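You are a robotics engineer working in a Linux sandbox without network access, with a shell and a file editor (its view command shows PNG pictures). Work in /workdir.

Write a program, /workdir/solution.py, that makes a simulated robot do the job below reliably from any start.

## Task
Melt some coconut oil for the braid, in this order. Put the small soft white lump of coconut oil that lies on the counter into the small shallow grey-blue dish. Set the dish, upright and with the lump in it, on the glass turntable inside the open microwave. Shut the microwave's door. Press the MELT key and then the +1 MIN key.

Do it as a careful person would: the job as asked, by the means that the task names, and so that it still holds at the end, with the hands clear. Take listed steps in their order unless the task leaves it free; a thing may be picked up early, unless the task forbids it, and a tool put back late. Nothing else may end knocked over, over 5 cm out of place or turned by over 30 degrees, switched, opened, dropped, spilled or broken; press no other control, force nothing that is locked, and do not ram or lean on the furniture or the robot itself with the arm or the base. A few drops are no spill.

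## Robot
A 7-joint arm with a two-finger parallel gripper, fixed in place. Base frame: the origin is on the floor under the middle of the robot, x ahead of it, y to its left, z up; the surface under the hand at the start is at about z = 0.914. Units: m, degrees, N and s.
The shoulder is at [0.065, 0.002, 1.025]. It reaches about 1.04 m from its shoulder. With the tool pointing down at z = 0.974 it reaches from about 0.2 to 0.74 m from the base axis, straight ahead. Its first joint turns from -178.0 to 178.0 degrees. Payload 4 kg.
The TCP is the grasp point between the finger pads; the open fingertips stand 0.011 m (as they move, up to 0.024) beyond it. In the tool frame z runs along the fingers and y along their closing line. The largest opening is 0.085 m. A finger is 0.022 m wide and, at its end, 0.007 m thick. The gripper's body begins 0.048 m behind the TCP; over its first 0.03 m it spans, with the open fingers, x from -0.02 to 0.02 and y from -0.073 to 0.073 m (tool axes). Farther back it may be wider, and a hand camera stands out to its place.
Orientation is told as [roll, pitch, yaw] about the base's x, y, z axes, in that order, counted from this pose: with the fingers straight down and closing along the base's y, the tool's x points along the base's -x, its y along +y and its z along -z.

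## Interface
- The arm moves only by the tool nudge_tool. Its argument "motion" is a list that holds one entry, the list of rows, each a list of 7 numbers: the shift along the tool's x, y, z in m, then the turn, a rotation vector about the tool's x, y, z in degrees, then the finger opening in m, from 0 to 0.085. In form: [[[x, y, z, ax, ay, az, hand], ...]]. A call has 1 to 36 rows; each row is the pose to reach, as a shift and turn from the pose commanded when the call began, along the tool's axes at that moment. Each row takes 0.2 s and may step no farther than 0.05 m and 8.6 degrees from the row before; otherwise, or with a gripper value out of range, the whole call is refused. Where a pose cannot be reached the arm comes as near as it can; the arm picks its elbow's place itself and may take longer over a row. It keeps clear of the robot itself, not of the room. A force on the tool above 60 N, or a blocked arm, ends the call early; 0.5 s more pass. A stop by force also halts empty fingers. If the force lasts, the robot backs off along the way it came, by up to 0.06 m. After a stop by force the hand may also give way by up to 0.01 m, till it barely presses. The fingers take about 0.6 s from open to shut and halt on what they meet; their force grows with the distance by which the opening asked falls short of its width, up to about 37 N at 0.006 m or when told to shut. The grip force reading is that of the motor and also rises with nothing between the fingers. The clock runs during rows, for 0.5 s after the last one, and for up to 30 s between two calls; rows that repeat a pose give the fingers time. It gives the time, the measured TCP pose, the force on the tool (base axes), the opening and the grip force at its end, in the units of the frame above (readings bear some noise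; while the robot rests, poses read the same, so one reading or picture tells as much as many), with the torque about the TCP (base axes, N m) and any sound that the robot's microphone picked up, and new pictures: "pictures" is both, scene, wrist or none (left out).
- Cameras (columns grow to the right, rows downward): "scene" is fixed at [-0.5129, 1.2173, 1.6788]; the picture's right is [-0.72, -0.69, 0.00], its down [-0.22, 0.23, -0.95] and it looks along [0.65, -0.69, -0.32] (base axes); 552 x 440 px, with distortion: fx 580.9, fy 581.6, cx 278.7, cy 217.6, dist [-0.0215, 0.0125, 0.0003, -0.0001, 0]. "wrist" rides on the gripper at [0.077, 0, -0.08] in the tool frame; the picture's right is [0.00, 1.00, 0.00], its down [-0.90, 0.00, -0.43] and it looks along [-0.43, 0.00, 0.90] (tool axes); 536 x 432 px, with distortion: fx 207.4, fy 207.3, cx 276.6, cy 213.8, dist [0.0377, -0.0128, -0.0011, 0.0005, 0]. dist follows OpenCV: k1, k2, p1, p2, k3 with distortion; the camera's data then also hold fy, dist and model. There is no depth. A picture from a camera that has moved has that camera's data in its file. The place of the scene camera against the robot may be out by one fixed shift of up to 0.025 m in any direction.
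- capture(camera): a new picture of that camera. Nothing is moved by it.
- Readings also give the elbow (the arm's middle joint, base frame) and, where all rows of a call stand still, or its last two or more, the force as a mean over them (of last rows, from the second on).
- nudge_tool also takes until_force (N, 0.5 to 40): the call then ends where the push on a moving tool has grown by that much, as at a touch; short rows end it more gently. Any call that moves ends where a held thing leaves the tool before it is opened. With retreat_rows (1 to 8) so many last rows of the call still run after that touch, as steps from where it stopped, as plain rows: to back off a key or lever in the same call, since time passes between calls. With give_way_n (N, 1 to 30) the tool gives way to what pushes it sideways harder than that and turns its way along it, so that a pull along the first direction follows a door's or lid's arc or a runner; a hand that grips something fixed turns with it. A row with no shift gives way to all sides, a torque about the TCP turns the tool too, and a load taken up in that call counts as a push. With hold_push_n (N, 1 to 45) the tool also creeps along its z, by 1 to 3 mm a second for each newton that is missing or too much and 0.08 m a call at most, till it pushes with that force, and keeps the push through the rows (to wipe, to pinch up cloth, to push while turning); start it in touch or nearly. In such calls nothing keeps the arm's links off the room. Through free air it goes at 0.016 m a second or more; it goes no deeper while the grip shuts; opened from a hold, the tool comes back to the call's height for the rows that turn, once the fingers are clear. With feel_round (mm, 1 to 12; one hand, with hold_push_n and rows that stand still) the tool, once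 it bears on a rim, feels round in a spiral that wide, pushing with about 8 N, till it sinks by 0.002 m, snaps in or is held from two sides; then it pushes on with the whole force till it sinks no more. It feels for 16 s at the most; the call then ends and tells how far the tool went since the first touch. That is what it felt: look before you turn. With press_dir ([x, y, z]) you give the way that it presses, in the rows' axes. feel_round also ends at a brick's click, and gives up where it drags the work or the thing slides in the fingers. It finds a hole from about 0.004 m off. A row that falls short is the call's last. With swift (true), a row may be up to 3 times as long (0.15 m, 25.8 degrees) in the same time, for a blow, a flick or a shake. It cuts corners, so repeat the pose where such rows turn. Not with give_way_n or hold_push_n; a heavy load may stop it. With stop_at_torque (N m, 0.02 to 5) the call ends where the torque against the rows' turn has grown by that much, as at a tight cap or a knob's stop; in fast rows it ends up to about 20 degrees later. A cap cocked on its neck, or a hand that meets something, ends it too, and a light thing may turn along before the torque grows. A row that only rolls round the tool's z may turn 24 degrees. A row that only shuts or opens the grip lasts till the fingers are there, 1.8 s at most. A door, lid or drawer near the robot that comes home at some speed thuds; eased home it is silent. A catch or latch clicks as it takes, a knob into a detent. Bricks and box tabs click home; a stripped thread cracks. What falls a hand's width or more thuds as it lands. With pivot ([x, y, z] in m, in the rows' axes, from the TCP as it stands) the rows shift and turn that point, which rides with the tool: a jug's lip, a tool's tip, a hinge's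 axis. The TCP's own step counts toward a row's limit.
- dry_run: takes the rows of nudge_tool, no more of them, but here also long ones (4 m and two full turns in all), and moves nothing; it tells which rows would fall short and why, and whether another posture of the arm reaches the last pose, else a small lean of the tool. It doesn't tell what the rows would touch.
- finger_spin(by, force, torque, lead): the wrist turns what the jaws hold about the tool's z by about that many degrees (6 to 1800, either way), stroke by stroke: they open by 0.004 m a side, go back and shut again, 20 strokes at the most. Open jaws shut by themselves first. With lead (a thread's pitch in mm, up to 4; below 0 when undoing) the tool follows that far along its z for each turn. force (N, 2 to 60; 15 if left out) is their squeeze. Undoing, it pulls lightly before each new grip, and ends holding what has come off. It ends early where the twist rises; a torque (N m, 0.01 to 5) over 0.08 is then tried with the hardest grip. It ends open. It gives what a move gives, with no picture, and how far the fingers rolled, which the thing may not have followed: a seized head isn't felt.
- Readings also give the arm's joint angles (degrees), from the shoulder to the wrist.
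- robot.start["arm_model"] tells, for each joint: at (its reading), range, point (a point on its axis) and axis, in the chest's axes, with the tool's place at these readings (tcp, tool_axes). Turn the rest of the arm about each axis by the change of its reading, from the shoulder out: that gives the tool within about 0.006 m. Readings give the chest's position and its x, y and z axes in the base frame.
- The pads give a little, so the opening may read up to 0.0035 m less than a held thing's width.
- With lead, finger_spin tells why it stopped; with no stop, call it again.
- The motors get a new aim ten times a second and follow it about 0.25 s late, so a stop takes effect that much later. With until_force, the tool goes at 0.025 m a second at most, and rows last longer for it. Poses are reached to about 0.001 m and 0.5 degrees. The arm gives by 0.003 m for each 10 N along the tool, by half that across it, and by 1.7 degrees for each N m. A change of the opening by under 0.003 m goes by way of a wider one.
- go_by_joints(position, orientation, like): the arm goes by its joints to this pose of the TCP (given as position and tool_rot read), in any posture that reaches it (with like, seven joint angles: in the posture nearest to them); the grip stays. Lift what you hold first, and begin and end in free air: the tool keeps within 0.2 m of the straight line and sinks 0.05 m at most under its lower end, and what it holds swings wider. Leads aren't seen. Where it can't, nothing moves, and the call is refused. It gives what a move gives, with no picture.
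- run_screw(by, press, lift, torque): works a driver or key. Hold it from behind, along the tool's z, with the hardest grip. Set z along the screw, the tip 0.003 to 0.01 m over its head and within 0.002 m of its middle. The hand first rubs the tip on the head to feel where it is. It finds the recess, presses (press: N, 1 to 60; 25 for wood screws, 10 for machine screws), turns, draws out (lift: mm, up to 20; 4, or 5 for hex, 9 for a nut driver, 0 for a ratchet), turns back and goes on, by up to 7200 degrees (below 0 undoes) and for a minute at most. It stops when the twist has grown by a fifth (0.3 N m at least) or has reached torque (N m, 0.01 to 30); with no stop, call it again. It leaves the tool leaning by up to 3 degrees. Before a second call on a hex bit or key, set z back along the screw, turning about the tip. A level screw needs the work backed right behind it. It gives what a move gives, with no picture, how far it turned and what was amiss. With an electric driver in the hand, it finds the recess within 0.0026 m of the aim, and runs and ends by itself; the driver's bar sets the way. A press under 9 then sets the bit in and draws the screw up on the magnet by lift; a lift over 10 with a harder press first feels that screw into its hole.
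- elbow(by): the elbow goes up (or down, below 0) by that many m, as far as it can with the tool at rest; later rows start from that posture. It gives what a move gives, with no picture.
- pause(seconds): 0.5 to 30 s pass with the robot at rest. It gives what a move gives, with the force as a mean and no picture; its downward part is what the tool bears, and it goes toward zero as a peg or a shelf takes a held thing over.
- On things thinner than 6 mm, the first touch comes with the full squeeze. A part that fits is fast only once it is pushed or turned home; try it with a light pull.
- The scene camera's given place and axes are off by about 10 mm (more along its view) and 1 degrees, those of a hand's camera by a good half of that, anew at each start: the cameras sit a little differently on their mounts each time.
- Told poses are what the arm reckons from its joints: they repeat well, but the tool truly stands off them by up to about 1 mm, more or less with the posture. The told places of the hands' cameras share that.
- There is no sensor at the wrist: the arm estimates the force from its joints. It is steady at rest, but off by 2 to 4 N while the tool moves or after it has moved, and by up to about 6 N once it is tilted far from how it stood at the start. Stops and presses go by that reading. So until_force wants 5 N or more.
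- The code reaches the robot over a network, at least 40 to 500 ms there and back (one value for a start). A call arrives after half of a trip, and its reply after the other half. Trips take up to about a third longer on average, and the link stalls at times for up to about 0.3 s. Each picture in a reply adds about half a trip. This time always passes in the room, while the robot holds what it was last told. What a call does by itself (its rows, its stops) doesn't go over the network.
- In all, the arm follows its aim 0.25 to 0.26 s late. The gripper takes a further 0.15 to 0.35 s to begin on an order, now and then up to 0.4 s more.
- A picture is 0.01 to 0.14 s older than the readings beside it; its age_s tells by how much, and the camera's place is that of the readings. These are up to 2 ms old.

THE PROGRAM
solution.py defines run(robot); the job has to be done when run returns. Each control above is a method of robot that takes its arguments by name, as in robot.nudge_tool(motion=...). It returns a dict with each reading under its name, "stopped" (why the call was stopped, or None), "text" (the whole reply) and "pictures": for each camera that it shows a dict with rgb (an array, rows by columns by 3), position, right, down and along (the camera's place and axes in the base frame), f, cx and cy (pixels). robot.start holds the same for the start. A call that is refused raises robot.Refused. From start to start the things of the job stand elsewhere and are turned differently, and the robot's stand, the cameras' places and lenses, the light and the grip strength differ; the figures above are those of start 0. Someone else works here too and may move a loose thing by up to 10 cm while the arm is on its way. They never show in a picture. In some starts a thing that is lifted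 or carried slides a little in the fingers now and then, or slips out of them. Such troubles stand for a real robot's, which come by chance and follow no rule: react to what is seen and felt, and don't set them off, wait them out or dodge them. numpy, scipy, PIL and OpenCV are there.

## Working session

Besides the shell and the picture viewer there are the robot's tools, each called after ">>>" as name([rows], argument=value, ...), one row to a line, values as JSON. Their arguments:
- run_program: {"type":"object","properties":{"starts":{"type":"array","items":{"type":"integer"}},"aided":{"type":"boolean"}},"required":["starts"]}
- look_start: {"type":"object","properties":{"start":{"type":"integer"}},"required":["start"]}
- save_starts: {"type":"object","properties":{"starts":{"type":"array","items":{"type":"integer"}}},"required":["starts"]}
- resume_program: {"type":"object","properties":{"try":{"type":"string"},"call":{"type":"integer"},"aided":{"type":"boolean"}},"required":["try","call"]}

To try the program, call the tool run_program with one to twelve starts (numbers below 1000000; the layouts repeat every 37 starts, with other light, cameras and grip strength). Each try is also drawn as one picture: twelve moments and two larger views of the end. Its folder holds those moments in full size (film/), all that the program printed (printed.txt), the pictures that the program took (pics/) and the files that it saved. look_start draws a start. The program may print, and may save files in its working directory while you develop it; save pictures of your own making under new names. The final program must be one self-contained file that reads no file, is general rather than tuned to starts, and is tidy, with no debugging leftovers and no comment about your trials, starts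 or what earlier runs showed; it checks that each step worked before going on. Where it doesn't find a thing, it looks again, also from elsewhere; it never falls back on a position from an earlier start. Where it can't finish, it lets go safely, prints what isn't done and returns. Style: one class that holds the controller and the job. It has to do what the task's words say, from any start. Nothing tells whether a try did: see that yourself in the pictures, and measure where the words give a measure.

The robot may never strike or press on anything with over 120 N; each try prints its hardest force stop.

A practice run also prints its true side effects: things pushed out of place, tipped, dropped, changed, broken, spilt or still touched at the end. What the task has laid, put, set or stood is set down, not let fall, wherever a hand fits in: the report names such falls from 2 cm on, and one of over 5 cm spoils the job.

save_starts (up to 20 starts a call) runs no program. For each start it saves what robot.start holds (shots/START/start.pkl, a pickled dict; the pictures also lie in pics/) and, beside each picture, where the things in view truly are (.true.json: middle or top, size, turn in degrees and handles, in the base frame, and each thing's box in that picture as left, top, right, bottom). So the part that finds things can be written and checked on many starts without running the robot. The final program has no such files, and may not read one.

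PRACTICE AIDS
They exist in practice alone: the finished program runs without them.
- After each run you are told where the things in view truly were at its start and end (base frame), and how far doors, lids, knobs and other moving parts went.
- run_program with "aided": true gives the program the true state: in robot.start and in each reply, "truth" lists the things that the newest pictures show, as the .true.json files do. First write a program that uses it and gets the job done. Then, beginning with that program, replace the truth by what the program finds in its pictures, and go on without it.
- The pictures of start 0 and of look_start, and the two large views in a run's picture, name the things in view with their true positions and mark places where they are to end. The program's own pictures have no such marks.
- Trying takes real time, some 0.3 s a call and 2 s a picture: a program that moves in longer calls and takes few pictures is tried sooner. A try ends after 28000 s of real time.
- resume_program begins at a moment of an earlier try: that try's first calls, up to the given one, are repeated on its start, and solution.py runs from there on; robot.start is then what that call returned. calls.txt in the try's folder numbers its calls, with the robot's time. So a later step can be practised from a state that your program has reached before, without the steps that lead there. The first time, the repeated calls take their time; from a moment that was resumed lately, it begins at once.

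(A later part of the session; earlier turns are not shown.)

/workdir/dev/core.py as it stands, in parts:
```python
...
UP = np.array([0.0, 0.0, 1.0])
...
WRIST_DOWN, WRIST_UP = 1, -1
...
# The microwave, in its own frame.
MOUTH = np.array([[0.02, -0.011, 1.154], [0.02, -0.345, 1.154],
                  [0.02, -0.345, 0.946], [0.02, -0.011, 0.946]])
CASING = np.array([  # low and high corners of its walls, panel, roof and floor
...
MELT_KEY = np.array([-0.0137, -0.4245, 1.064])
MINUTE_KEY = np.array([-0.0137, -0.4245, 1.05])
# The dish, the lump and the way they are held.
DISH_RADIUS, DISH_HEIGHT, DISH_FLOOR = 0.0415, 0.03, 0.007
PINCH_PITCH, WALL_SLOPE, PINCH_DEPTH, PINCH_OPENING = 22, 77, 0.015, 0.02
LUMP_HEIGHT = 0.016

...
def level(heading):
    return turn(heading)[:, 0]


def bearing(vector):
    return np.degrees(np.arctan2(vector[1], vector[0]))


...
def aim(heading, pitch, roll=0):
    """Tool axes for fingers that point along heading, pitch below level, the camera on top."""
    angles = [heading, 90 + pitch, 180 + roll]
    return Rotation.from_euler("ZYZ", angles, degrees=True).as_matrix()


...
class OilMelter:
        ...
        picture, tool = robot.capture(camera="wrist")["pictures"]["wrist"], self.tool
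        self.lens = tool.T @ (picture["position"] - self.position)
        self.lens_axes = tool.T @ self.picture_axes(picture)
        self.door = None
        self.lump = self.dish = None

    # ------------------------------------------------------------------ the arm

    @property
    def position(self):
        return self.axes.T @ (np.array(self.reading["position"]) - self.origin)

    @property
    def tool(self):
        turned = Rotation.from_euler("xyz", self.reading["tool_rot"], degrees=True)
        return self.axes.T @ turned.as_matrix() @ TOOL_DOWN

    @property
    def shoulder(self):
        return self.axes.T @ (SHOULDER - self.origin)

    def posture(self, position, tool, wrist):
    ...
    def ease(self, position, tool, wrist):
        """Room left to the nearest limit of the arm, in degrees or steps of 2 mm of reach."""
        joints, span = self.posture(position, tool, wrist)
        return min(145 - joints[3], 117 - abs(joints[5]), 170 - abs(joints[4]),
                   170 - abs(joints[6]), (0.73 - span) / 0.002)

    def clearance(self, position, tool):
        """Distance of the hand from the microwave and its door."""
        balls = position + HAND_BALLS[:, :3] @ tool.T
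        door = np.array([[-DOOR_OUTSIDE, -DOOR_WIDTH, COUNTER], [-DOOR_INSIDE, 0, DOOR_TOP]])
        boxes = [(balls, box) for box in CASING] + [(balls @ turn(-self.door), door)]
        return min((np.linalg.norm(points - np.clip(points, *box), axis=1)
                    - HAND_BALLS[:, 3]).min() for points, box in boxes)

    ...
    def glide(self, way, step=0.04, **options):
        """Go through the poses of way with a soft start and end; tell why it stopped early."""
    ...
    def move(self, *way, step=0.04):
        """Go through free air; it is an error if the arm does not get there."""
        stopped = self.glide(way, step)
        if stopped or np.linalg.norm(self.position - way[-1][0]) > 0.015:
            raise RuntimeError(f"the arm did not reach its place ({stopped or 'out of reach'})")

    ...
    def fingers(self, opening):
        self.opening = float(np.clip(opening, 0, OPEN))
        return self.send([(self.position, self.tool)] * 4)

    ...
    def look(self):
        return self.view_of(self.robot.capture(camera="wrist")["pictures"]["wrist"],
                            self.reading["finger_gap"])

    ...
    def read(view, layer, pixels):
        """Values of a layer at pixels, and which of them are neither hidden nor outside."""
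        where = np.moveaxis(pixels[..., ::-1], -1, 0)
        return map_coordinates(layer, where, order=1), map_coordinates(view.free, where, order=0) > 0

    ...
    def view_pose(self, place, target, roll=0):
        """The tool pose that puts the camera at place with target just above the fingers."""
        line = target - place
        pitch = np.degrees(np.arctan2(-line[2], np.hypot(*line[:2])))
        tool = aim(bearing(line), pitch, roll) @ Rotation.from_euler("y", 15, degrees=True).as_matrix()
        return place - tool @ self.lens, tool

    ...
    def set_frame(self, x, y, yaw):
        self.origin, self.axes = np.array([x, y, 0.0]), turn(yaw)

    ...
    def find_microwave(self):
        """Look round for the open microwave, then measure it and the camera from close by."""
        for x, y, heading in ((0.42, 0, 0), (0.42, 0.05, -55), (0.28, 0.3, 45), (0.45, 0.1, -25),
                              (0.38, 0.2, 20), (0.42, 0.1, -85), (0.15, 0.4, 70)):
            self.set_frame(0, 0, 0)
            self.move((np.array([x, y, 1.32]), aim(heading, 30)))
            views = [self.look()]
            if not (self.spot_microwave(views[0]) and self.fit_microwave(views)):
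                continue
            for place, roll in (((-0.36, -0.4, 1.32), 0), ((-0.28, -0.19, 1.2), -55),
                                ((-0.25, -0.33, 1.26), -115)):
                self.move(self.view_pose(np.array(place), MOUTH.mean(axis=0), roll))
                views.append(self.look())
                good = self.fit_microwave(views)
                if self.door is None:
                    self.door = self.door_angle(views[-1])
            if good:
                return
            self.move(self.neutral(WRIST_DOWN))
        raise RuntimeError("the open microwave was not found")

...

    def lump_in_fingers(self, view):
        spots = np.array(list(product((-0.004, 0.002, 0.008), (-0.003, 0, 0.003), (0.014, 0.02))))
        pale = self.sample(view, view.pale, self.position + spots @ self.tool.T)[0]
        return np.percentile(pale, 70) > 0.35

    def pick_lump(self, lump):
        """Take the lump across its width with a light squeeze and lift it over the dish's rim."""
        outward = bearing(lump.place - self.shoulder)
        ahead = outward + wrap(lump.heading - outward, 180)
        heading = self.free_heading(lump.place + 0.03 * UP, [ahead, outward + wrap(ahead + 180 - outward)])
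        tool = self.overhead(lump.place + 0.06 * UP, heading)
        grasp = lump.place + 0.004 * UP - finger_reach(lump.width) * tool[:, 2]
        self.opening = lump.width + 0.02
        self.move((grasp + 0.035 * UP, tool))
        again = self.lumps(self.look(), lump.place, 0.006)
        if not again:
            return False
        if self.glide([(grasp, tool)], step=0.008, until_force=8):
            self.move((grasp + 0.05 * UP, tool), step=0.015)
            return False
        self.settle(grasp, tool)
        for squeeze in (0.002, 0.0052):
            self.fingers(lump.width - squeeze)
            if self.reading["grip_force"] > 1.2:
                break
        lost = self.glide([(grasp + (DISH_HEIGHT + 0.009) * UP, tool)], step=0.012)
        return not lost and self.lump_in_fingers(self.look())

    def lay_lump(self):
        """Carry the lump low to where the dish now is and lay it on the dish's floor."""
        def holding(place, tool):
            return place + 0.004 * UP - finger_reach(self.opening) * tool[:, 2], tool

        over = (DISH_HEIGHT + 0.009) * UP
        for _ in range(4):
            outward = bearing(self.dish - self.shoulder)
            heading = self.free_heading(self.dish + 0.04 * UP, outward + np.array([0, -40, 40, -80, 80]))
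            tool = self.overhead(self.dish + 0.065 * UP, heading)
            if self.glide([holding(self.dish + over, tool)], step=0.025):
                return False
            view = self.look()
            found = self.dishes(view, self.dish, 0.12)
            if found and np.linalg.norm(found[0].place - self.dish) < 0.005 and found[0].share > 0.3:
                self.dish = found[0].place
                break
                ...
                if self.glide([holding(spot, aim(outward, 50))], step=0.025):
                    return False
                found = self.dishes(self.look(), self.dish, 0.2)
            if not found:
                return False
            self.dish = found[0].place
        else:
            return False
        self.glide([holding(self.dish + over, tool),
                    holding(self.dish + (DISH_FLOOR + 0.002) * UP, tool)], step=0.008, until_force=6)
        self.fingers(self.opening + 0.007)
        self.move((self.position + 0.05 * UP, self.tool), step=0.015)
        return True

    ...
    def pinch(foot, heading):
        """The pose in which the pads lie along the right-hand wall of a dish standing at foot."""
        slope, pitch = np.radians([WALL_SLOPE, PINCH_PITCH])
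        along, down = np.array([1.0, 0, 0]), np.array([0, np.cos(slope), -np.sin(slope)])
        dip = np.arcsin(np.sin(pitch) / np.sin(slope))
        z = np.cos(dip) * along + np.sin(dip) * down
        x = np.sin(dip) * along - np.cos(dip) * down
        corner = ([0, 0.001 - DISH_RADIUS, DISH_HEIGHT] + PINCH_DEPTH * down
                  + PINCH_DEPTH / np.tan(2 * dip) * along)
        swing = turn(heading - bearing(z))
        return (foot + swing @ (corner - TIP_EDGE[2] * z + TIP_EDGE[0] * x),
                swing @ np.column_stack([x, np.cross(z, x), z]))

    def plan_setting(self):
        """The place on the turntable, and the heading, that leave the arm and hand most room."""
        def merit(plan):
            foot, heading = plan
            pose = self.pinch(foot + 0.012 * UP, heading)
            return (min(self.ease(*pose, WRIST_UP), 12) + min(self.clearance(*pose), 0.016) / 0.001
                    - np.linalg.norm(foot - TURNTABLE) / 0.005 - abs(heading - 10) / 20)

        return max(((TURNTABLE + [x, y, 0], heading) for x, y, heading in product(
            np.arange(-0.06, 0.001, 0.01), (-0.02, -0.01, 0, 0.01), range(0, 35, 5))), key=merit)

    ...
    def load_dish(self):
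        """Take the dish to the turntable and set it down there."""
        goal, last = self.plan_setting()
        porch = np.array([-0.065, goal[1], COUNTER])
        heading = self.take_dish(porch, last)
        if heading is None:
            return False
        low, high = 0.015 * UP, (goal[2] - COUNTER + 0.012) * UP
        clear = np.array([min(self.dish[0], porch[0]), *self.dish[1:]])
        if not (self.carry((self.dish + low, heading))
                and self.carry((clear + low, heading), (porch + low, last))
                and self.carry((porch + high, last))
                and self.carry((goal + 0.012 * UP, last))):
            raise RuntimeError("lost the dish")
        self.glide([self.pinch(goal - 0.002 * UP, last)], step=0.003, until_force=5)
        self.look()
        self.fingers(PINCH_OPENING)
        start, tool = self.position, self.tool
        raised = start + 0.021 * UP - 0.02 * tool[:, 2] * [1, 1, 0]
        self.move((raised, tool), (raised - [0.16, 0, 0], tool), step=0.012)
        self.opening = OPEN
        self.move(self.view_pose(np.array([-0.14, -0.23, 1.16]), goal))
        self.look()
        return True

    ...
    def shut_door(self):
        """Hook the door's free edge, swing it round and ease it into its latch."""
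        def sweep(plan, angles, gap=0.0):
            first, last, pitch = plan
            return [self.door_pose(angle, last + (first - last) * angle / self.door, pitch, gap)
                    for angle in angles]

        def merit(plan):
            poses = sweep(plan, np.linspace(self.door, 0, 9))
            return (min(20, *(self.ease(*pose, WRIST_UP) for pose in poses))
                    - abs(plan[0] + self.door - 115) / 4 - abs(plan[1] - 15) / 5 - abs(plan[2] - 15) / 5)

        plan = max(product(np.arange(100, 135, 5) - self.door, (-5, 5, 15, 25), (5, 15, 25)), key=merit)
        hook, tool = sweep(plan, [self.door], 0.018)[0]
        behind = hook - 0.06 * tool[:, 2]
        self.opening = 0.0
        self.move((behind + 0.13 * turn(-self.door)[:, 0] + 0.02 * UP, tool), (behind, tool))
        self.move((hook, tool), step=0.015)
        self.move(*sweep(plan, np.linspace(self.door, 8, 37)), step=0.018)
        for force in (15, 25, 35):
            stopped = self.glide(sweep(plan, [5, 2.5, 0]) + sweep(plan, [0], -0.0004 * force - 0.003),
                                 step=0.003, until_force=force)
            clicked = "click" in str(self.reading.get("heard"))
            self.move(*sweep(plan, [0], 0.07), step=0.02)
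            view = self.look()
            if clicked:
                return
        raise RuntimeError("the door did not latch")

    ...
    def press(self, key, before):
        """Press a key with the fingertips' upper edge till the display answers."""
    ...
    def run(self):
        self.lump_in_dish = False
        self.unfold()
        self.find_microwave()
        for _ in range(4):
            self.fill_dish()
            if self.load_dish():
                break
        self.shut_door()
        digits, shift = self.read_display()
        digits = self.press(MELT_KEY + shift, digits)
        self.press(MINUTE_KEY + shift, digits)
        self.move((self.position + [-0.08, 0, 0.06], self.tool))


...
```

```bash
cd /workdir && python3 - <<'E'
s=open('dev/core.py').read()
def rep(a,b):
    global s
    assert s.count(a)==1,(s.count(a),a)
    s=s.replace(a,b)
rep('''        for x, y, heading in ((0.42, 0, 0), (0.42, 0.05, -55), (0.28, 0.3, 45), (0.45, 0.1, -25),
                              (0.38, 0.2, 20), (0.42, 0.1, -85), (0.15, 0.4, 70)):
            self.set_frame(0, 0, 0)
            self.move((np.array([x, y, 1.32]), aim(heading, 30)))
''','''        for heading, reach in ((0, 0.42), (-40, 0.42), (40, 0.42), (65, 0.5), (20, 0.5),
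                               (-20, 0.5), (-65, 0.5)):
            self.set_frame(0, 0, 0)
            self.move(*[(reach * level(angle) + 1.32 * UP, aim(angle, 30))
                        for angle in np.linspace(bearing(self.position), heading, 5)[1:]])
''')
rep('''        for squeeze in (0.002, 0.0052):
            self.fingers(lump.width - squeeze)
            if self.reading["grip_force"] > 1.2:
                break
        lost = self.glide([(grasp + (DISH_HEIGHT + 0.009) * UP, tool)], step=0.012)
        return not lost and self.lump_in_fingers(self.look())
''','''        for squeeze in (0.002, 0.0052, 0.0084):
            self.fingers(lump.width - squeeze)
            if self.reading["grip_force"] > 1.2:
                break
        return not self.glide([(grasp + LUMP_LIFT * UP, tool)], step=0.012) and self.holding
''')
rep('''LUMP_HEIGHT = 0.016''','''LUMP_HEIGHT, LUMP_LIFT = 0.016, 0.043''')
rep('''    @property
    def shoulder(self):''','''    @property
    def holding(self):
        return self.reading["grip_force"] > 0.7 and self.reading["finger_gap"] > 0.002

    @property
    def shoulder(self):''')
a=s.index('    def lump_in_fingers'); b=s.index('    def pick_lump'); s=s[:a]+s[b:]
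rep('''        over = (DISH_HEIGHT + 0.009) * UP
''','''        over = LUMP_LIFT * UP
''')
rep('''outward + np.array([0, -40, 40, -80, 80]))''','''(15, 45, 75, 105, 135))''')
rep('''        self.glide([holding(self.dish + over, tool),
                    holding(self.dish + (DISH_FLOOR + 0.002) * UP, tool)], step=0.008, until_force=6)
        self.fingers(self.opening + 0.007)
        self.move''','''        spot = self.dish + [0, 0.003, 0]
        self.glide([holding(spot + over, tool), holding(spot + (DISH_FLOOR + 0.002) * UP, tool)],
                   step=0.008, until_force=6)
        self.fingers(self.opening + 0.008)
        self.opening += 0.007
        self.move((self.position + 0.004 * UP, self.tool))
        self.move''')
rep('''            return (min(self.ease(*pose, WRIST_UP), 12) + min(self.clearance(*pose), 0.016) / 0.001
''','''            return (2 * min(self.ease(*pose, WRIST_UP), 6) + min(self.clearance(*pose), 0.012) / 0.0005
''')
rep('''(-0.02, -0.01, 0, 0.01), range(0, 35, 5))''','''(-0.015, -0.01, -0.005, 0), range(10, 31, 3))''')
rep('''        self.move(self.view_pose(np.array([-0.14, -0.23, 1.16]), goal))''','''        self.move(self.view_pose(np.array([-0.1, -0.21, 1.15]), goal))''')
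rep('''        self.move((raised, tool), (raised - [0.16, 0, 0], tool), step=0.012)
''','''        self.move((raised, tool), step=0.012)
        self.look()
        self.move((raised - [0.05, 0, 0], tool), step=0.012)
        self.look()
        self.move((raised - [0.16, 0, 0], tool), step=0.012)
''')
rep('''        for force in (15, 25, 35):''','''        self.look()
        for force in (15, 25, 35):''')
rep('''        digits = self.press(MELT_KEY + shift, digits)
        self.press(MINUTE_KEY + shift, digits)''','''        digits = self.press(MELT_KEY, digits)
        self.press(MINUTE_KEY, digits)''')
rep('''DISH_RADIUS, DISH_HEIGHT, DISH_FLOOR = 0.0415, 0.03, 0.007''','''DISH_RADIUS, DISH_HEIGHT, DISH_FLOOR = 0.0423, 0.03, 0.007''')
rep('''0.001 - DISH_RADIUS''','''0.002 - DISH_RADIUS''')
rep('''[[0.02, -0.011, 1.154], [0.02, -0.345, 1.154],
                  [0.02, -0.345, 0.946], [0.02, -0.011, 0.946]]''','''[[0.0195, -0.012, 1.156], [0.0195, -0.345, 1.156],
                  [0.0195, -0.345, 0.949], [0.0195, -0.012, 0.949]]''')
open('dev/core.py','w').write(s)
E
cat dev/core.py dev/wrap.py > solution.py
```

```text
(no output)
```

>>> run_program(starts=[2,3,7,11,13,27,35,12], aided=true)

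```text
start 2: the program ran to its end; ended at 173 s after 82 calls; force stops 0; side effects: none; picture: runs/013_start2/film.png
truly, at the start (base frame, m): coconut oil lump middle [0.1, 0.55, 0.922]; melting dish middle [0.27, 0.632, 0.929], turned -178.0 degrees; plate glass top [0.825, 0.698, 0.96], turned -90.0 degrees; microwave door middle [0.486, 0.845, 1.055], turned to 80.0 degrees (shut 0.0, open 100.0); melt key middle [0.648, 0.453, 1.064], slid to -0.0 (shut 0.0, open 0.002); one minute key middle [0.648, 0.453, 1.05], slid to -0.0 (shut 0.0, open 0.002)
truly, at the end (base frame, m): coconut oil lump middle [0.776, 0.692, 0.976]; melting dish middle [0.777, 0.688, 0.975], turned 176.0 degrees; microwave door middle [0.661, 0.7, 1.055], turned to -0.0 degrees (shut 0.0, open 100.0); melt key middle [0.648, 0.453, 1.064], slid to -0.0 (shut 0.0, open 0.002); one minute key middle [0.648, 0.453, 1.05], slid to -0.0 (shut 0.0, open 0.002); pizza key middle [0.648, 0.453, 1.092], slid to -0.0 (shut 0.0, open 0.002); potato key middle [0.648, 0.474, 1.092], slid to -0.0 (shut 0.0, open 0.002); veg key middle [0.648, 0.453, 1.078], slid to -0.0 (shut 0.0, open 0.002); plate key middle [0.648, 0.474, 1.078], slid to -0.0 (shut 0.0, open 0.002); popcorn key middle [0.648, 0.495, 1.092], slid to -0.0 (shut 0.0, open 0.002); drink key middle [0.648, 0.495, 1.078], slid to -0.0 (shut 0.0, open 0.002); soften key middle [0.648, 0.474, 1.064], slid to -0.0 (shut 0.0, open 0.002); reheat key middle [0.648, 0.495, 1.064], slid to -0.0 (shut 0.0, open 0.002); thirty second key middle [0.648, 0.474, 1.05], slid to -0.0 (shut 0.0, open 0.002); ten second key middle [0.648, 0.495, 1.05], slid to -0.0 (shut 0.0, open 0.002); two key middle [0.648, 0.474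, 1.03], slid to -0.0 (shut 0.0, open 0.002)
truly, parts that move: microwave door turns from 0 (shut) to 100 (open) degrees: 80 at the start, -0 to 80 on the way, -0 at the end; melt key slides from 0 (shut) to 2 (open) mm: -0 at the start, -0 to 1 on the way, -0 at the end; one minute key slides from 0 (shut) to 2 (open) mm: -0 at the start, -0 to 1 on the way, -0 at the end; freezer door turns from 0 (shut) to 87 (open) degrees: 0 at the start, 0 to 0 on the way, 0 at the end; pizza key slides from 0 (shut) to 2 (open) mm: -0 at the start, -0 to -0 on the way, -0 at the end; veg key slides from 0 (shut) to 2 (open) mm: -0 at the start, -0 to -0 on the way, -0 at the end; potato key slides from 0 (shut) to 2 (open) mm: -0 at the start, -0 to -0 on the way, -0 at the end; popcorn key slides from 0 (shut) to 2 (open) mm: -0 at the start, -0 to -0 on the way, -0 at the end

start 3: the program ran to its end; ended at 169 s after 80 calls; force stops 0; side effects: none; picture: runs/013_start3/film.png
truly, at the start (base frame, m): coconut oil lump middle [0.318, 0.318, 0.922]; melting dish middle [0.501, 0.072, 0.929], turned -134.0 degrees; plate glass top [0.936, -0.089, 0.96], turned -135.0 degrees; microwave door middle [0.8, 0.254, 1.055], turned to 80.0 degrees (shut 0.0, open 100.0); melt key middle [0.637, -0.138, 1.064], slid to -0.0 (shut 0.0, open 0.002); one minute key middle [0.637, -0.138, 1.05], slid to -0.0 (shut 0.0, open 0.002); pizza key middle [0.637, -0.138, 1.092], slid to -0.0 (shut 0.0, open 0.002); veg key middle [0.637, -0.138, 1.078], slid to -0.0 (shut 0.0, open 0.002); plate key middle [0.652, -0.123, 1.078], slid to -0.0 (shut 0.0, open 0.002); soften key middle [0.652, -0.123, 1.064], slid to -0.0 (shut 0.0, open 0.002); popcorn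 key middle [0.667, -0.108, 1.092], slid to -0.0 (shut 0.0, open 0.002); thirty second key middle [0.652, -0.123, 1.05], slid to -0.0 (shut 0.0, open 0.002); three key middle [0.636, -0.138, 1.03], slid to -0.0 (shut 0.0, open 0.002); drink key middle [0.667, -0.108, 1.078], slid to -0.0 (shut 0.0, open 0.002); reheat key middle [0.667, -0.108, 1.064], slid to -0.0 (shut 0.0, open 0.002); six key middle [0.636, -0.138, 1.016], slid to -0.0 (shut 0.0, open 0.002)
truly, at the end (base frame, m): melting dish middle [0.911, -0.065, 0.975], turned -122.0 degrees; microwave door middle [0.821, 0.027, 1.055], turned to -0.0 degrees (shut 0.0, open 100.0); melt key middle [0.637, -0.138, 1.064], slid to -0.0 (shut 0.0, open 0.002); one minute key middle [0.637, -0.138, 1.05], slid to -0.0 (shut 0.0, open 0.002); potato key middle [0.652, -0.123, 1.092], slid to -0.0 (shut 0.0, open 0.002); pizza key middle [0.637, -0.138, 1.092], slid to -0.0 (shut 0.0, open 0.002); plate key middle [0.652, -0.123, 1.078], slid to -0.0 (shut 0.0, open 0.002); popcorn key middle [0.667, -0.108, 1.092], slid to -0.0 (shut 0.0, open 0.002); veg key middle [0.637, -0.138, 1.078], slid to -0.0 (shut 0.0, open 0.002); drink key middle [0.667, -0.108, 1.078], slid to -0.0 (shut 0.0, open 0.002); soften key middle [0.652, -0.123, 1.064], slid to -0.0 (shut 0.0, open 0.002); reheat key middle [0.667, -0.108, 1.064], slid to -0.0 (shut 0.0, open 0.002); thirty second key middle [0.652, -0.123, 1.05], slid to -0.0 (shut 0.0, open 0.002); ten second key middle [0.666, -0.108, 1.05], slid to -0.0 (shut 0.0, open 0.002); two key middle [0.651, -0.123, 1.03], slid to -0.0 (shut 0.0, open 0.002); three key middle [0.636, -0.138, 1.03], slid to -0.0 (shut 0.0, open 0.002)
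truly, parts that move: microwave door turns from 0 (shut) to 100 (open) degrees: 80 at the start, -0 to 80 on the way, -0 at the end; melt key slides from 0 (shut) to 2 (open) mm: -0 at the start, -0 to 1 on the way, -0 at the end; one minute key slides from 0 (shut) to 2 (open) mm: -0 at the start, -0 to 1.1 on the way, -0 at the end; pizza key slides from 0 (shut) to 2 (open) mm: -0 at the start, -0 to -0 on the way, -0 at the end; veg key slides from 0 (shut) to 2 (open) mm: -0 at the start, -0 to -0 on the way, -0 at the end; plate key slides from 0 (shut) to 2 (open) mm: -0 at the start, -0 to -0 on the way, -0 at the end; soften key slides from 0 (shut) to 2 (open) mm: -0 at the start, -0 to -0 on the way, -0 at the end; popcorn key slides from 0 (shut) to 2 (open) mm: -0 at the start, -0 to -0 on the way, -0 at the end

start 7: the program ran to its end; ended at 197 s after 96 calls; force stops 0; side effects: none; picture: runs/013_start7/film.png
truly, at the start (base frame, m): coconut oil lump middle [0.45, 0.1, 0.922]; melting dish middle [0.591, -0.255, 0.929], turned -91.0 degrees; plate glass top [0.598, -0.625, 0.96], turned -180.0 degrees; microwave door middle [0.745, -0.286, 1.055], turned to 80.0 degrees (shut 0.0, open 100.0); melt key middle [0.353, -0.448, 1.064], slid to -0.0 (shut 0.0, open 0.002); mug middle [0.68, -0.045, 0.961], turned -30.0 degrees; oil dish middle [0.68, 0.13, 0.937], turned 180.0 degrees; coconut oil lid middle [0.67, 0.27, 0.991], turned -90.0 degrees; oil brush middle [0.77, 0.035, 0.918], turned -177.0 degrees; potato key middle [0.374, -0.448, 1.092], slid to -0.0 (shut 0.0, open 0.002); pizza key middle [0.353, -0.448, 1.092], slid to -0.0 (shut 0.0, open 0.002); popcorn key middle [0.395, -0.448, 1.092], slid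 to -0.0 (shut 0.0, open 0.002); veg key middle [0.353, -0.448, 1.078], slid to -0.0 (shut 0.0, open 0.002); soften key middle [0.374, -0.448, 1.064], slid to -0.0 (shut 0.0, open 0.002); reheat key middle [0.395, -0.448, 1.064], slid to -0.0 (shut 0.0, open 0.002); thirty second key middle [0.374, -0.448, 1.05], slid to -0.0 (shut 0.0, open 0.002)
truly, at the end (base frame, m): melting dish middle [0.601, -0.586, 0.975], turned -107.0 degrees; plate glass top [0.598, -0.625, 0.96], turned 178.0 degrees; microwave door middle [0.6, -0.461, 1.055], turned to -0.0 degrees (shut 0.0, open 100.0); melt key middle [0.353, -0.448, 1.064], slid to -0.0 (shut 0.0, open 0.002); one minute key middle [0.353, -0.448, 1.05], slid to -0.0 (shut 0.0, open 0.002); pizza key middle [0.353, -0.448, 1.092], slid to -0.0 (shut 0.0, open 0.002); potato key middle [0.374, -0.448, 1.092], slid to -0.0 (shut 0.0, open 0.002); veg key middle [0.353, -0.448, 1.078], slid to -0.0 (shut 0.0, open 0.002); plate key middle [0.374, -0.448, 1.078], slid to -0.0 (shut 0.0, open 0.002); popcorn key middle [0.395, -0.448, 1.092], slid to -0.0 (shut 0.0, open 0.002); drink key middle [0.395, -0.448, 1.078], slid to -0.0 (shut 0.0, open 0.002); soften key middle [0.374, -0.448, 1.064], slid to -0.0 (shut 0.0, open 0.002); reheat key middle [0.395, -0.448, 1.064], slid to -0.0 (shut 0.0, open 0.002); thirty second key middle [0.374, -0.448, 1.05], slid to -0.0 (shut 0.0, open 0.002); ten second key middle [0.395, -0.448, 1.05], slid to -0.0 (shut 0.0, open 0.002); three key middle [0.352, -0.448, 1.03], slid to -0.0 (shut 0.0, open 0.002)
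truly, parts that move: microwave door turns from 0 (shut) to 100 (open) degrees: 80 at the start, -0 to 80 on the way, -0 at the end; melt key slides from 0 (shut) to 2 (open) mm: -0 at the start, -0 to 1 on the way, -0 at the end; potato key slides from 0 (shut) to 2 (open) mm: -0 at the start, -0 to -0 on the way, -0 at the end; pizza key slides from 0 (shut) to 2 (open) mm: -0 at the start, -0 to -0 on the way, -0 at the end; popcorn key slides from 0 (shut) to 2 (open) mm: -0 at the start, -0 to -0 on the way, -0 at the end; veg key slides from 0 (shut) to 2 (open) mm: -0 at the start, -0 to -0 on the way, -0 at the end; soften key slides from 0 (shut) to 2 (open) mm: -0 at the start, -0 to -0 on the way, -0 at the end; reheat key slides from 0 (shut) to 2 (open) mm: -0 at the start, -0 to -0 on the way, -0 at the end

start 11: the program ran to its end; ended at 140 s after 61 calls; force stops 0; side effects: mw door is still touched; picture: runs/013_start11/film.png
truly, at the start (base frame, m): coconut oil lump middle [0.247, 0.389, 0.922]; melting dish middle [0.371, 0.173, 0.929], turned 134.0 degrees; plate glass top [0.865, -0.019, 0.96], turned -135.0 degrees; microwave door middle [0.729, 0.325, 1.055], turned to 80.0 degrees (shut 0.0, open 100.0); melt key middle [0.566, -0.067, 1.064], slid to -0.0 (shut 0.0, open 0.002); one minute key middle [0.566, -0.067, 1.05], slid to -0.0 (shut 0.0, open 0.002); pizza key middle [0.566, -0.067, 1.092], slid to -0.0 (shut 0.0, open 0.002); veg key middle [0.566, -0.067, 1.078], slid to -0.0 (shut 0.0, open 0.002); potato key middle [0.581, -0.052, 1.092], slid to -0.0 (shut 0.0, open 0.002); plate key middle [0.581, -0.052, 1.078], slid to -0.0 (shut 0.0, open 0.002); soften key middle [0.581, -0.052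, 1.064], slid to -0.0 (shut 0.0, open 0.002); three key middle [0.566, -0.067, 1.03], slid to -0.0 (shut 0.0, open 0.002); thirty second key middle [0.581, -0.052, 1.05], slid to -0.0 (shut 0.0, open 0.002); popcorn key middle [0.596, -0.037, 1.092], slid to -0.0 (shut 0.0, open 0.002); drink key middle [0.596, -0.037, 1.078], slid to -0.0 (shut 0.0, open 0.002); six key middle [0.566, -0.067, 1.016], slid to -0.0 (shut 0.0, open 0.002)
truly, at the end (base frame, m): coconut oil lump middle [0.845, 0.008, 0.976]; melting dish middle [0.837, 0.005, 0.975], turned 140.0 degrees; plate glass top [0.865, -0.019, 0.96], turned -136.0 degrees; microwave door middle [0.733, 0.331, 1.055], turned to 82.3 degrees (shut 0.0, open 100.0); melt key middle [0.566, -0.067, 1.064], slid to -0.0 (shut 0.0, open 0.002); one minute key middle [0.566, -0.067, 1.05], slid to -0.0 (shut 0.0, open 0.002); mug middle [0.529, 0.432, 0.961], turned 15.0 degrees; oil brush middle [0.536, 0.553, 0.918], turned -132.0 degrees; oil dish middle [0.405, 0.556, 0.937], turned -135.0 degrees; brush pot middle [0.589, 0.698, 0.964], turned -135.0 degrees; coconut oil lid middle [0.299, 0.648, 0.991], turned -45.0 degrees; coconut oil bottle middle [0.448, 0.754, 0.984], turned -55.0 degrees; coconut oil jar middle [0.299, 0.648, 0.954], turned -45.0 degrees; teaspoon middle [0.274, 0.716, 0.921], turned -131.0 degrees
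truly, parts that move: microwave door turns from 0 (shut) to 100 (open) degrees: 80 at the start, 80 to 82.3 on the way, 82.3 at the end; melt key slides from 0 (shut) to 2 (open) mm: -0 at the start, -0 to -0 on the way, -0 at the end; one minute key slides from 0 (shut) to 2 (open) mm: -0 at the start, -0 to -0 on the way, -0 at the end; pizza key slides from 0 (shut) to 2 (open) mm: -0 at the start, -0 to -0 on the way, -0 at the end; veg key slides from 0 (shut) to 2 (open) mm: -0 at the start, -0 to -0 on the way, -0 at the end; potato key slides from 0 (shut) to 2 (open) mm: -0 at the start, -0 to -0 on the way, -0 at the end; plate key slides from 0 (shut) to 2 (open) mm: -0 at the start, -0 to -0 on the way, -0 at the end; soften key slides from 0 (shut) to 2 (open) mm: -0 at the start, -0 to -0 on the way, -0 at the end
EXC ~^^
  File "solution.py", line 861, in run
    self.shut_door()
    ~~~~~~~~~~~~~~^^
  File "solution.py", line 808, in shut_door
    self.move((hook, tool), step=0.015)
    ~~~~~~~~~^^^^^^^^^^^^^^^^^^^^^^^^^^
  File "solution.py", line 182, in move
    raise RuntimeError(f"the arm did not reach its place ({stopped or 'out of reach'})")
RuntimeError: the arm did not reach its place (out of reach)

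start 13: the program ran to its end; ended at 189 s after 100 calls; force stops 0; side effects: none; picture: runs/013_start13/film.png
truly, at the start (base frame, m): coconut oil lump middle [0.45, -0.1, 0.922]; melting dish middle [0.526, -0.383, 0.929], turned -89.0 degrees; microwave door middle [0.745, -0.486, 1.055], turned to 80.0 degrees (shut 0.0, open 100.0); coconut oil lid middle [0.67, 0.108, 0.991], turned -90.0 degrees; coconut oil jar middle [0.67, 0.108, 0.954], turned -90.0 degrees; teaspoon middle [0.7, 0.173, 0.921], turned -176.0 degrees; oil dish middle [0.68, -0.032, 0.937], turned 180.0 degrees; elastic hair tie middle [0.639, 0.334, 0.916]; oil bottle cap middle [0.85, 0.078, 1.049], turned -100.0 degrees; mug middle [0.68, -0.207, 0.961], turned -30.0 degrees; hair lock middle [0.71, 0.407, 1.222]; top kitchen chest drawer middle [0.494, -0.096, 0.784], slid to 0.0 (shut 0.0, open 0.455); coconut oil bottle middle [0.85, 0.078, 0.984], turned -100.0 degrees; hair lock middle [0.71, 0.417, 1.218]; oil brush middle [0.77, -0.127, 0.918], turned -177.0 degrees; hair lock middle [0.71, 0.428, 1.214]
truly, at the end (base frame, m): melting dish middle [0.596, -0.79, 0.975], turned -98.0 degrees; microwave door middle [0.6, -0.661, 1.055], turned to -0.0 degrees (shut 0.0, open 100.0); melt key middle [0.353, -0.648, 1.064], slid to -0.0 (shut 0.0, open 0.002); one minute key middle [0.353, -0.648, 1.05], slid to -0.0 (shut 0.0, open 0.002); pizza key middle [0.353, -0.648, 1.092], slid to -0.0 (shut 0.0, open 0.002); potato key middle [0.374, -0.648, 1.092], slid to -0.0 (shut 0.0, open 0.002); veg key middle [0.353, -0.648, 1.078], slid to -0.0 (shut 0.0, open 0.002); plate key middle [0.374, -0.648, 1.078], slid to -0.0 (shut 0.0, open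 0.002); popcorn key middle [0.395, -0.648, 1.092], slid to -0.0 (shut 0.0, open 0.002); drink key middle [0.395, -0.648, 1.078], slid to -0.0 (shut 0.0, open 0.002); soften key middle [0.374, -0.648, 1.064], slid to -0.0 (shut 0.0, open 0.002); reheat key middle [0.395, -0.648, 1.064], slid to -0.0 (shut 0.0, open 0.002); thirty second key middle [0.374, -0.648, 1.05], slid to -0.0 (shut 0.0, open 0.002); ten second key middle [0.395, -0.648, 1.05], slid to -0.0 (shut 0.0, open 0.002); three key middle [0.352, -0.648, 1.03], slid to -0.0 (shut 0.0, open 0.002); two key middle [0.374, -0.648, 1.03], slid to -0.0 (shut 0.0, open 0.002)
truly, parts that move: microwave door turns from 0 (shut) to 100 (open) degrees: 80 at the start, -0 to 81.8 on the way, -0 at the end; top kitchen chest drawer slides from 0 (shut) to 455 (open) mm: 0 at the start, 0 to 0 on the way, 0 at the end; melt key slides from 0 (shut) to 2 (open) mm: -0 at the start, -0 to 1 on the way, -0 at the end; one minute key slides from 0 (shut) to 2 (open) mm: -0 at the start, -0 to 1 on the way, -0 at the end; pizza key slides from 0 (shut) to 2 (open) mm: -0 at the start, -0 to -0 on the way, -0 at the end; potato key slides from 0 (shut) to 2 (open) mm: -0 at the start, -0 to -0 on the way, -0 at the end; popcorn key slides from 0 (shut) to 2 (open) mm: -0 at the start, -0 to -0 on the way, -0 at the end; veg key slides from 0 (shut) to 2 (open) mm: -0 at the start, -0 to -0 on the way, -0 at the end

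start 27: the program ran to its end; ended at 196 s after 98 calls; force stops 0; side effects: none; picture: runs/013_start27/film.png
truly, at the start (base frame, m): coconut oil lump middle [0.55, -0.1, 0.922]; melting dish middle [0.55, -0.313, 0.929], turned 180.0 degrees; plate glass top [0.698, -0.825, 0.96], turned -180.0 degrees; microwave door middle [0.845, -0.486, 1.055], turned to 80.0 degrees (shut 0.0, open 100.0); melt key middle [0.453, -0.648, 1.064], slid to -0.0 (shut 0.0, open 0.002); one minute key middle [0.453, -0.648, 1.05], slid to -0.0 (shut 0.0, open 0.002); oil dish middle [0.78, -0.053, 0.937], turned 180.0 degrees; coconut oil lid middle [0.77, 0.087, 0.991], turned -90.0 degrees; mug middle [0.78, -0.228, 0.961], turned -30.0 degrees; coconut oil jar middle [0.77, 0.087, 0.954], turned -90.0 degrees; oil brush middle [0.87, -0.148, 0.918], turned -177.0 degrees
truly, at the end (base frame, m): coconut oil lump middle [0.654, -0.662, 0.92]; melting dish middle [0.552, -0.419, 0.929], turned -161.0 degrees; plate glass top [0.698, -0.825, 0.96], turned -180.0 degrees; microwave door middle [0.7, -0.661, 1.055], turned to -0.0 degrees (shut 0.0, open 100.0); melt key middle [0.453, -0.648, 1.064], slid to -0.0 (shut 0.0, open 0.002); one minute key middle [0.453, -0.648, 1.05], slid to -0.0 (shut 0.0, open 0.002); potato key middle [0.474, -0.648, 1.092], slid to -0.0 (shut 0.0, open 0.002); pizza key middle [0.453, -0.648, 1.092], slid to -0.0 (shut 0.0, open 0.002); plate key middle [0.474, -0.648, 1.078], slid to -0.0 (shut 0.0, open 0.002); popcorn key middle [0.495, -0.648, 1.092], slid to -0.0 (shut 0.0, open 0.002); veg key middle [0.453, -0.648, 1.078], slid to -0.0 (shut 0.0, open 0.002); drink key middle [0.495, -0.648, 1.078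], slid to -0.0 (shut 0.0, open 0.002); soften key middle [0.474, -0.648, 1.064], slid to -0.0 (shut 0.0, open 0.002); reheat key middle [0.495, -0.648, 1.064], slid to -0.0 (shut 0.0, open 0.002); thirty second key middle [0.474, -0.648, 1.05], slid to -0.0 (shut 0.0, open 0.002); ten second key middle [0.495, -0.648, 1.05], slid to -0.0 (shut 0.0, open 0.002)
truly, parts that move: microwave door turns from 0 (shut) to 100 (open) degrees: 80 at the start, -0 to 80 on the way, -0 at the end; melt key slides from 0 (shut) to 2 (open) mm: -0 at the start, -0 to 1 on the way, -0 at the end; one minute key slides from 0 (shut) to 2 (open) mm: -0 at the start, -0 to 0.9 on the way, -0 at the end; popcorn key slides from 0 (shut) to 2 (open) mm: -0 at the start, -0 to -0 on the way, -0 at the end; potato key slides from 0 (shut) to 2 (open) mm: -0 at the start, -0 to -0 on the way, -0 at the end; pizza key slides from 0 (shut) to 2 (open) mm: -0 at the start, -0 to -0 on the way, -0 at the end; drink key slides from 0 (shut) to 2 (open) mm: -0 at the start, -0 to -0 on the way, -0 at the end; plate key slides from 0 (shut) to 2 (open) mm: -0 at the start, -0 to -0 on the way, -0 at the end

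start 35: the program ran to its end; ended at 105 s after 46 calls; force stops 0; side effects: none; picture: runs/013_start35/film.png
truly, at the start (base frame, m): coconut oil lump middle [0.46, 0.177, 0.922]; melting dish middle [0.581, 0.094, 0.929], turned 44.0 degrees; microwave door middle [0.941, 0.113, 1.055], turned to 80.0 degrees (shut 0.0, open 100.0); melt key middle [0.778, -0.279, 1.064], slid to -0.0 (shut 0.0, open 0.002); one minute key middle [0.778, -0.279, 1.05], slid to -0.0 (shut 0.0, open 0.002)
truly, at the end (base frame, m): coconut oil lump middle [0.861, -0.045, 0.93]; melting dish middle [0.854, -0.05, 0.929], turned 50.0 degrees; plate glass top [1.077, -0.231, 0.96], turned -135.0 degrees; microwave door middle [0.941, 0.113, 1.055], turned to 80.0 degrees (shut 0.0, open 100.0); door release button middle [0.792, -0.263, 0.956], slid to -0.0 (shut 0.0, open 0.005); reheat key middle [0.808, -0.249, 1.064], slid to -0.0 (shut 0.0, open 0.002); drink key middle [0.808, -0.249, 1.078], slid to -0.0 (shut 0.0, open 0.002); thirty second key middle [0.793, -0.264, 1.05], slid to -0.0 (shut 0.0, open 0.002); popcorn key middle [0.808, -0.249, 1.092], slid to -0.0 (shut 0.0, open 0.002); soften key middle [0.793, -0.264, 1.064], slid to -0.0 (shut 0.0, open 0.002); plate key middle [0.793, -0.264, 1.078], slid to -0.0 (shut 0.0, open 0.002); potato key middle [0.793, -0.264, 1.092], slid to -0.0 (shut 0.0, open 0.002); glass turntable middle [1.077, -0.231, 0.959], turned to 0.0 degrees (shut 0.0, open 360.0); pizza key middle [0.778, -0.279, 1.092], slid to -0.0 (shut 0.0, open 0.002); microwave middle [1.045, -0.255, 1.049], turned -135.0 degrees; mug middle [0.716, 0.245, 0.961], turned 15.0 degrees
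truly, parts that move: microwave door turns from 0 (shut) to 100 (open) degrees: 80 at the start, 80 to 80 on the way, 80 at the end; melt key slides from 0 (shut) to 2 (open) mm: -0 at the start, -0 to -0 on the way, -0 at the end; one minute key slides from 0 (shut) to 2 (open) mm: -0 at the start, -0 to -0 on the way, -0 at the end; popcorn key slides from 0 (shut) to 2 (open) mm: -0 at the start, -0 to -0 on the way, -0 at the end; potato key slides from 0 (shut) to 2 (open) mm: -0 at the start, -0 to -0 on the way, -0 at the end; pizza key slides from 0 (shut) to 2 (open) mm: -0 at the start, -0 to -0 on the way, -0 at the end; drink key slides from 0 (shut) to 2 (open) mm: -0 at the start, -0 to -0 on the way, -0 at the end; plate key slides from 0 (shut) to 2 (open) mm: -0 at the start, -0 to -0 on the way, -0 at the end
EXC solution.py", line 917, in run
    try: d.run()
         ~~~~~^^
  File "solution.py", line 859, in run
    if self.load_dish():
       ~~~~~~~~~~~~~~^^
  File "solution.py", line 907, in traced
    t=time.process_time(); r=f(s,*a,**k); extra=''
                             ~^^^^^^^^^^
  File "solution.py", line 760, in load_dish
    raise RuntimeError("lost the dish")
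RuntimeError: lost the dish

start 12: the program ran to its end; ended at 265 s after 136 calls; force stops 0; side effects: none; picture: runs/013_start12/film.png
truly, at the start (base frame, m): coconut oil lump middle [0.389, 0.247, 0.922]; melting dish middle [0.433, 0.079, 0.929], turned -135.0 degrees; microwave door middle [0.87, 0.184, 1.055], turned to 80.0 degrees (shut 0.0, open 100.0); mug middle [0.535, 0.302, 0.961], turned 15.0 degrees; soften key middle [0.722, -0.194, 1.064], slid to -0.0 (shut 0.0, open 0.002); three key middle [0.707, -0.209, 1.03], slid to -0.0 (shut 0.0, open 0.002); thirty second key middle [0.722, -0.194, 1.05], slid to -0.0 (shut 0.0, open 0.002); six key middle [0.707, -0.209, 1.016], slid to -0.0 (shut 0.0, open 0.002); reheat key middle [0.737, -0.179, 1.064], slid to -0.0 (shut 0.0, open 0.002); two key middle [0.722, -0.194, 1.03], slid to -0.0 (shut 0.0, open 0.002); ten second key middle [0.737, -0.179, 1.05], slid to -0.0 (shut 0.0, open 0.002); nine key middle [0.707, -0.209, 1.0], slid to -0.0 (shut 0.0, open 0.002); five key middle [0.722, -0.194, 1.016], slid to -0.0 (shut 0.0, open 0.002); one key middle [0.737, -0.179, 1.03], slid to -0.0 (shut 0.0, open 0.002); eight key middle [0.722, -0.194, 1.0], slid to -0.0 (shut 0.0, open 0.002); start key middle [0.707, -0.209, 0.985], slid to -0.0 (shut 0.0, open 0.002)
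truly, at the end (base frame, m): coconut oil lump middle [0.444, 0.099, 0.934]; melting dish middle [0.433, 0.079, 0.929], turned -135.0 degrees; plate glass top [1.007, -0.16, 0.96], turned -135.0 degrees; microwave door middle [0.892, -0.043, 1.055], turned to -0.0 degrees (shut 0.0, open 100.0); melt key middle [0.707, -0.209, 1.064], slid to -0.0 (shut 0.0, open 0.002); one minute key middle [0.707, -0.209, 1.05], slid to -0.0 (shut 0.0, open 0.002); potato key middle [0.722, -0.194, 1.092], slid to -0.0 (shut 0.0, open 0.002); pizza key middle [0.707, -0.209, 1.092], slid to -0.0 (shut 0.0, open 0.002); plate key middle [0.722, -0.194, 1.078], slid to -0.0 (shut 0.0, open 0.002); popcorn key middle [0.737, -0.179, 1.092], slid to -0.0 (shut 0.0, open 0.002); veg key middle [0.707, -0.209, 1.078], slid to -0.0 (shut 0.0, open 0.002); drink key middle [0.737, -0.179, 1.078], slid to -0.0 (shut 0.0, open 0.002); soften key middle [0.722, -0.194, 1.064], slid to -0.0 (shut 0.0, open 0.002); reheat key middle [0.737, -0.179, 1.064], slid to -0.0 (shut 0.0, open 0.002); thirty second key middle [0.722, -0.194, 1.05], slid to -0.0 (shut 0.0, open 0.002); ten second key middle [0.737, -0.179, 1.05], slid to -0.0 (shut 0.0, open 0.002)
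truly, parts that move: microwave door turns from 0 (shut) to 100 (open) degrees: 80 at the start, -0 to 80 on the way, -0 at the end; soften key slides from 0 (shut) to 2 (open) mm: -0 at the start, -0 to -0 on the way, -0 at the end; three key slides from 0 (shut) to 2 (open) mm: -0 at the start, -0 to -0 on the way, -0 at the end; thirty second key slides from 0 (shut) to 2 (open) mm: -0 at the start, -0 to -0 on the way, -0 at the end; six key slides from 0 (shut) to 2 (open) mm: -0 at the start, -0 to -0 on the way, -0 at the end; reheat key slides from 0 (shut) to 2 (open) mm: -0 at the start, -0 to -0 on the way, -0 at the end; two key slides from 0 (shut) to 2 (open) mm: -0 at the start, -0 to -0 on the way, -0 at the end; ten second key slides from 0 (shut) to 2 (open) mm: -0 at the start, -0 to -0 on the way, -0 at the end
```

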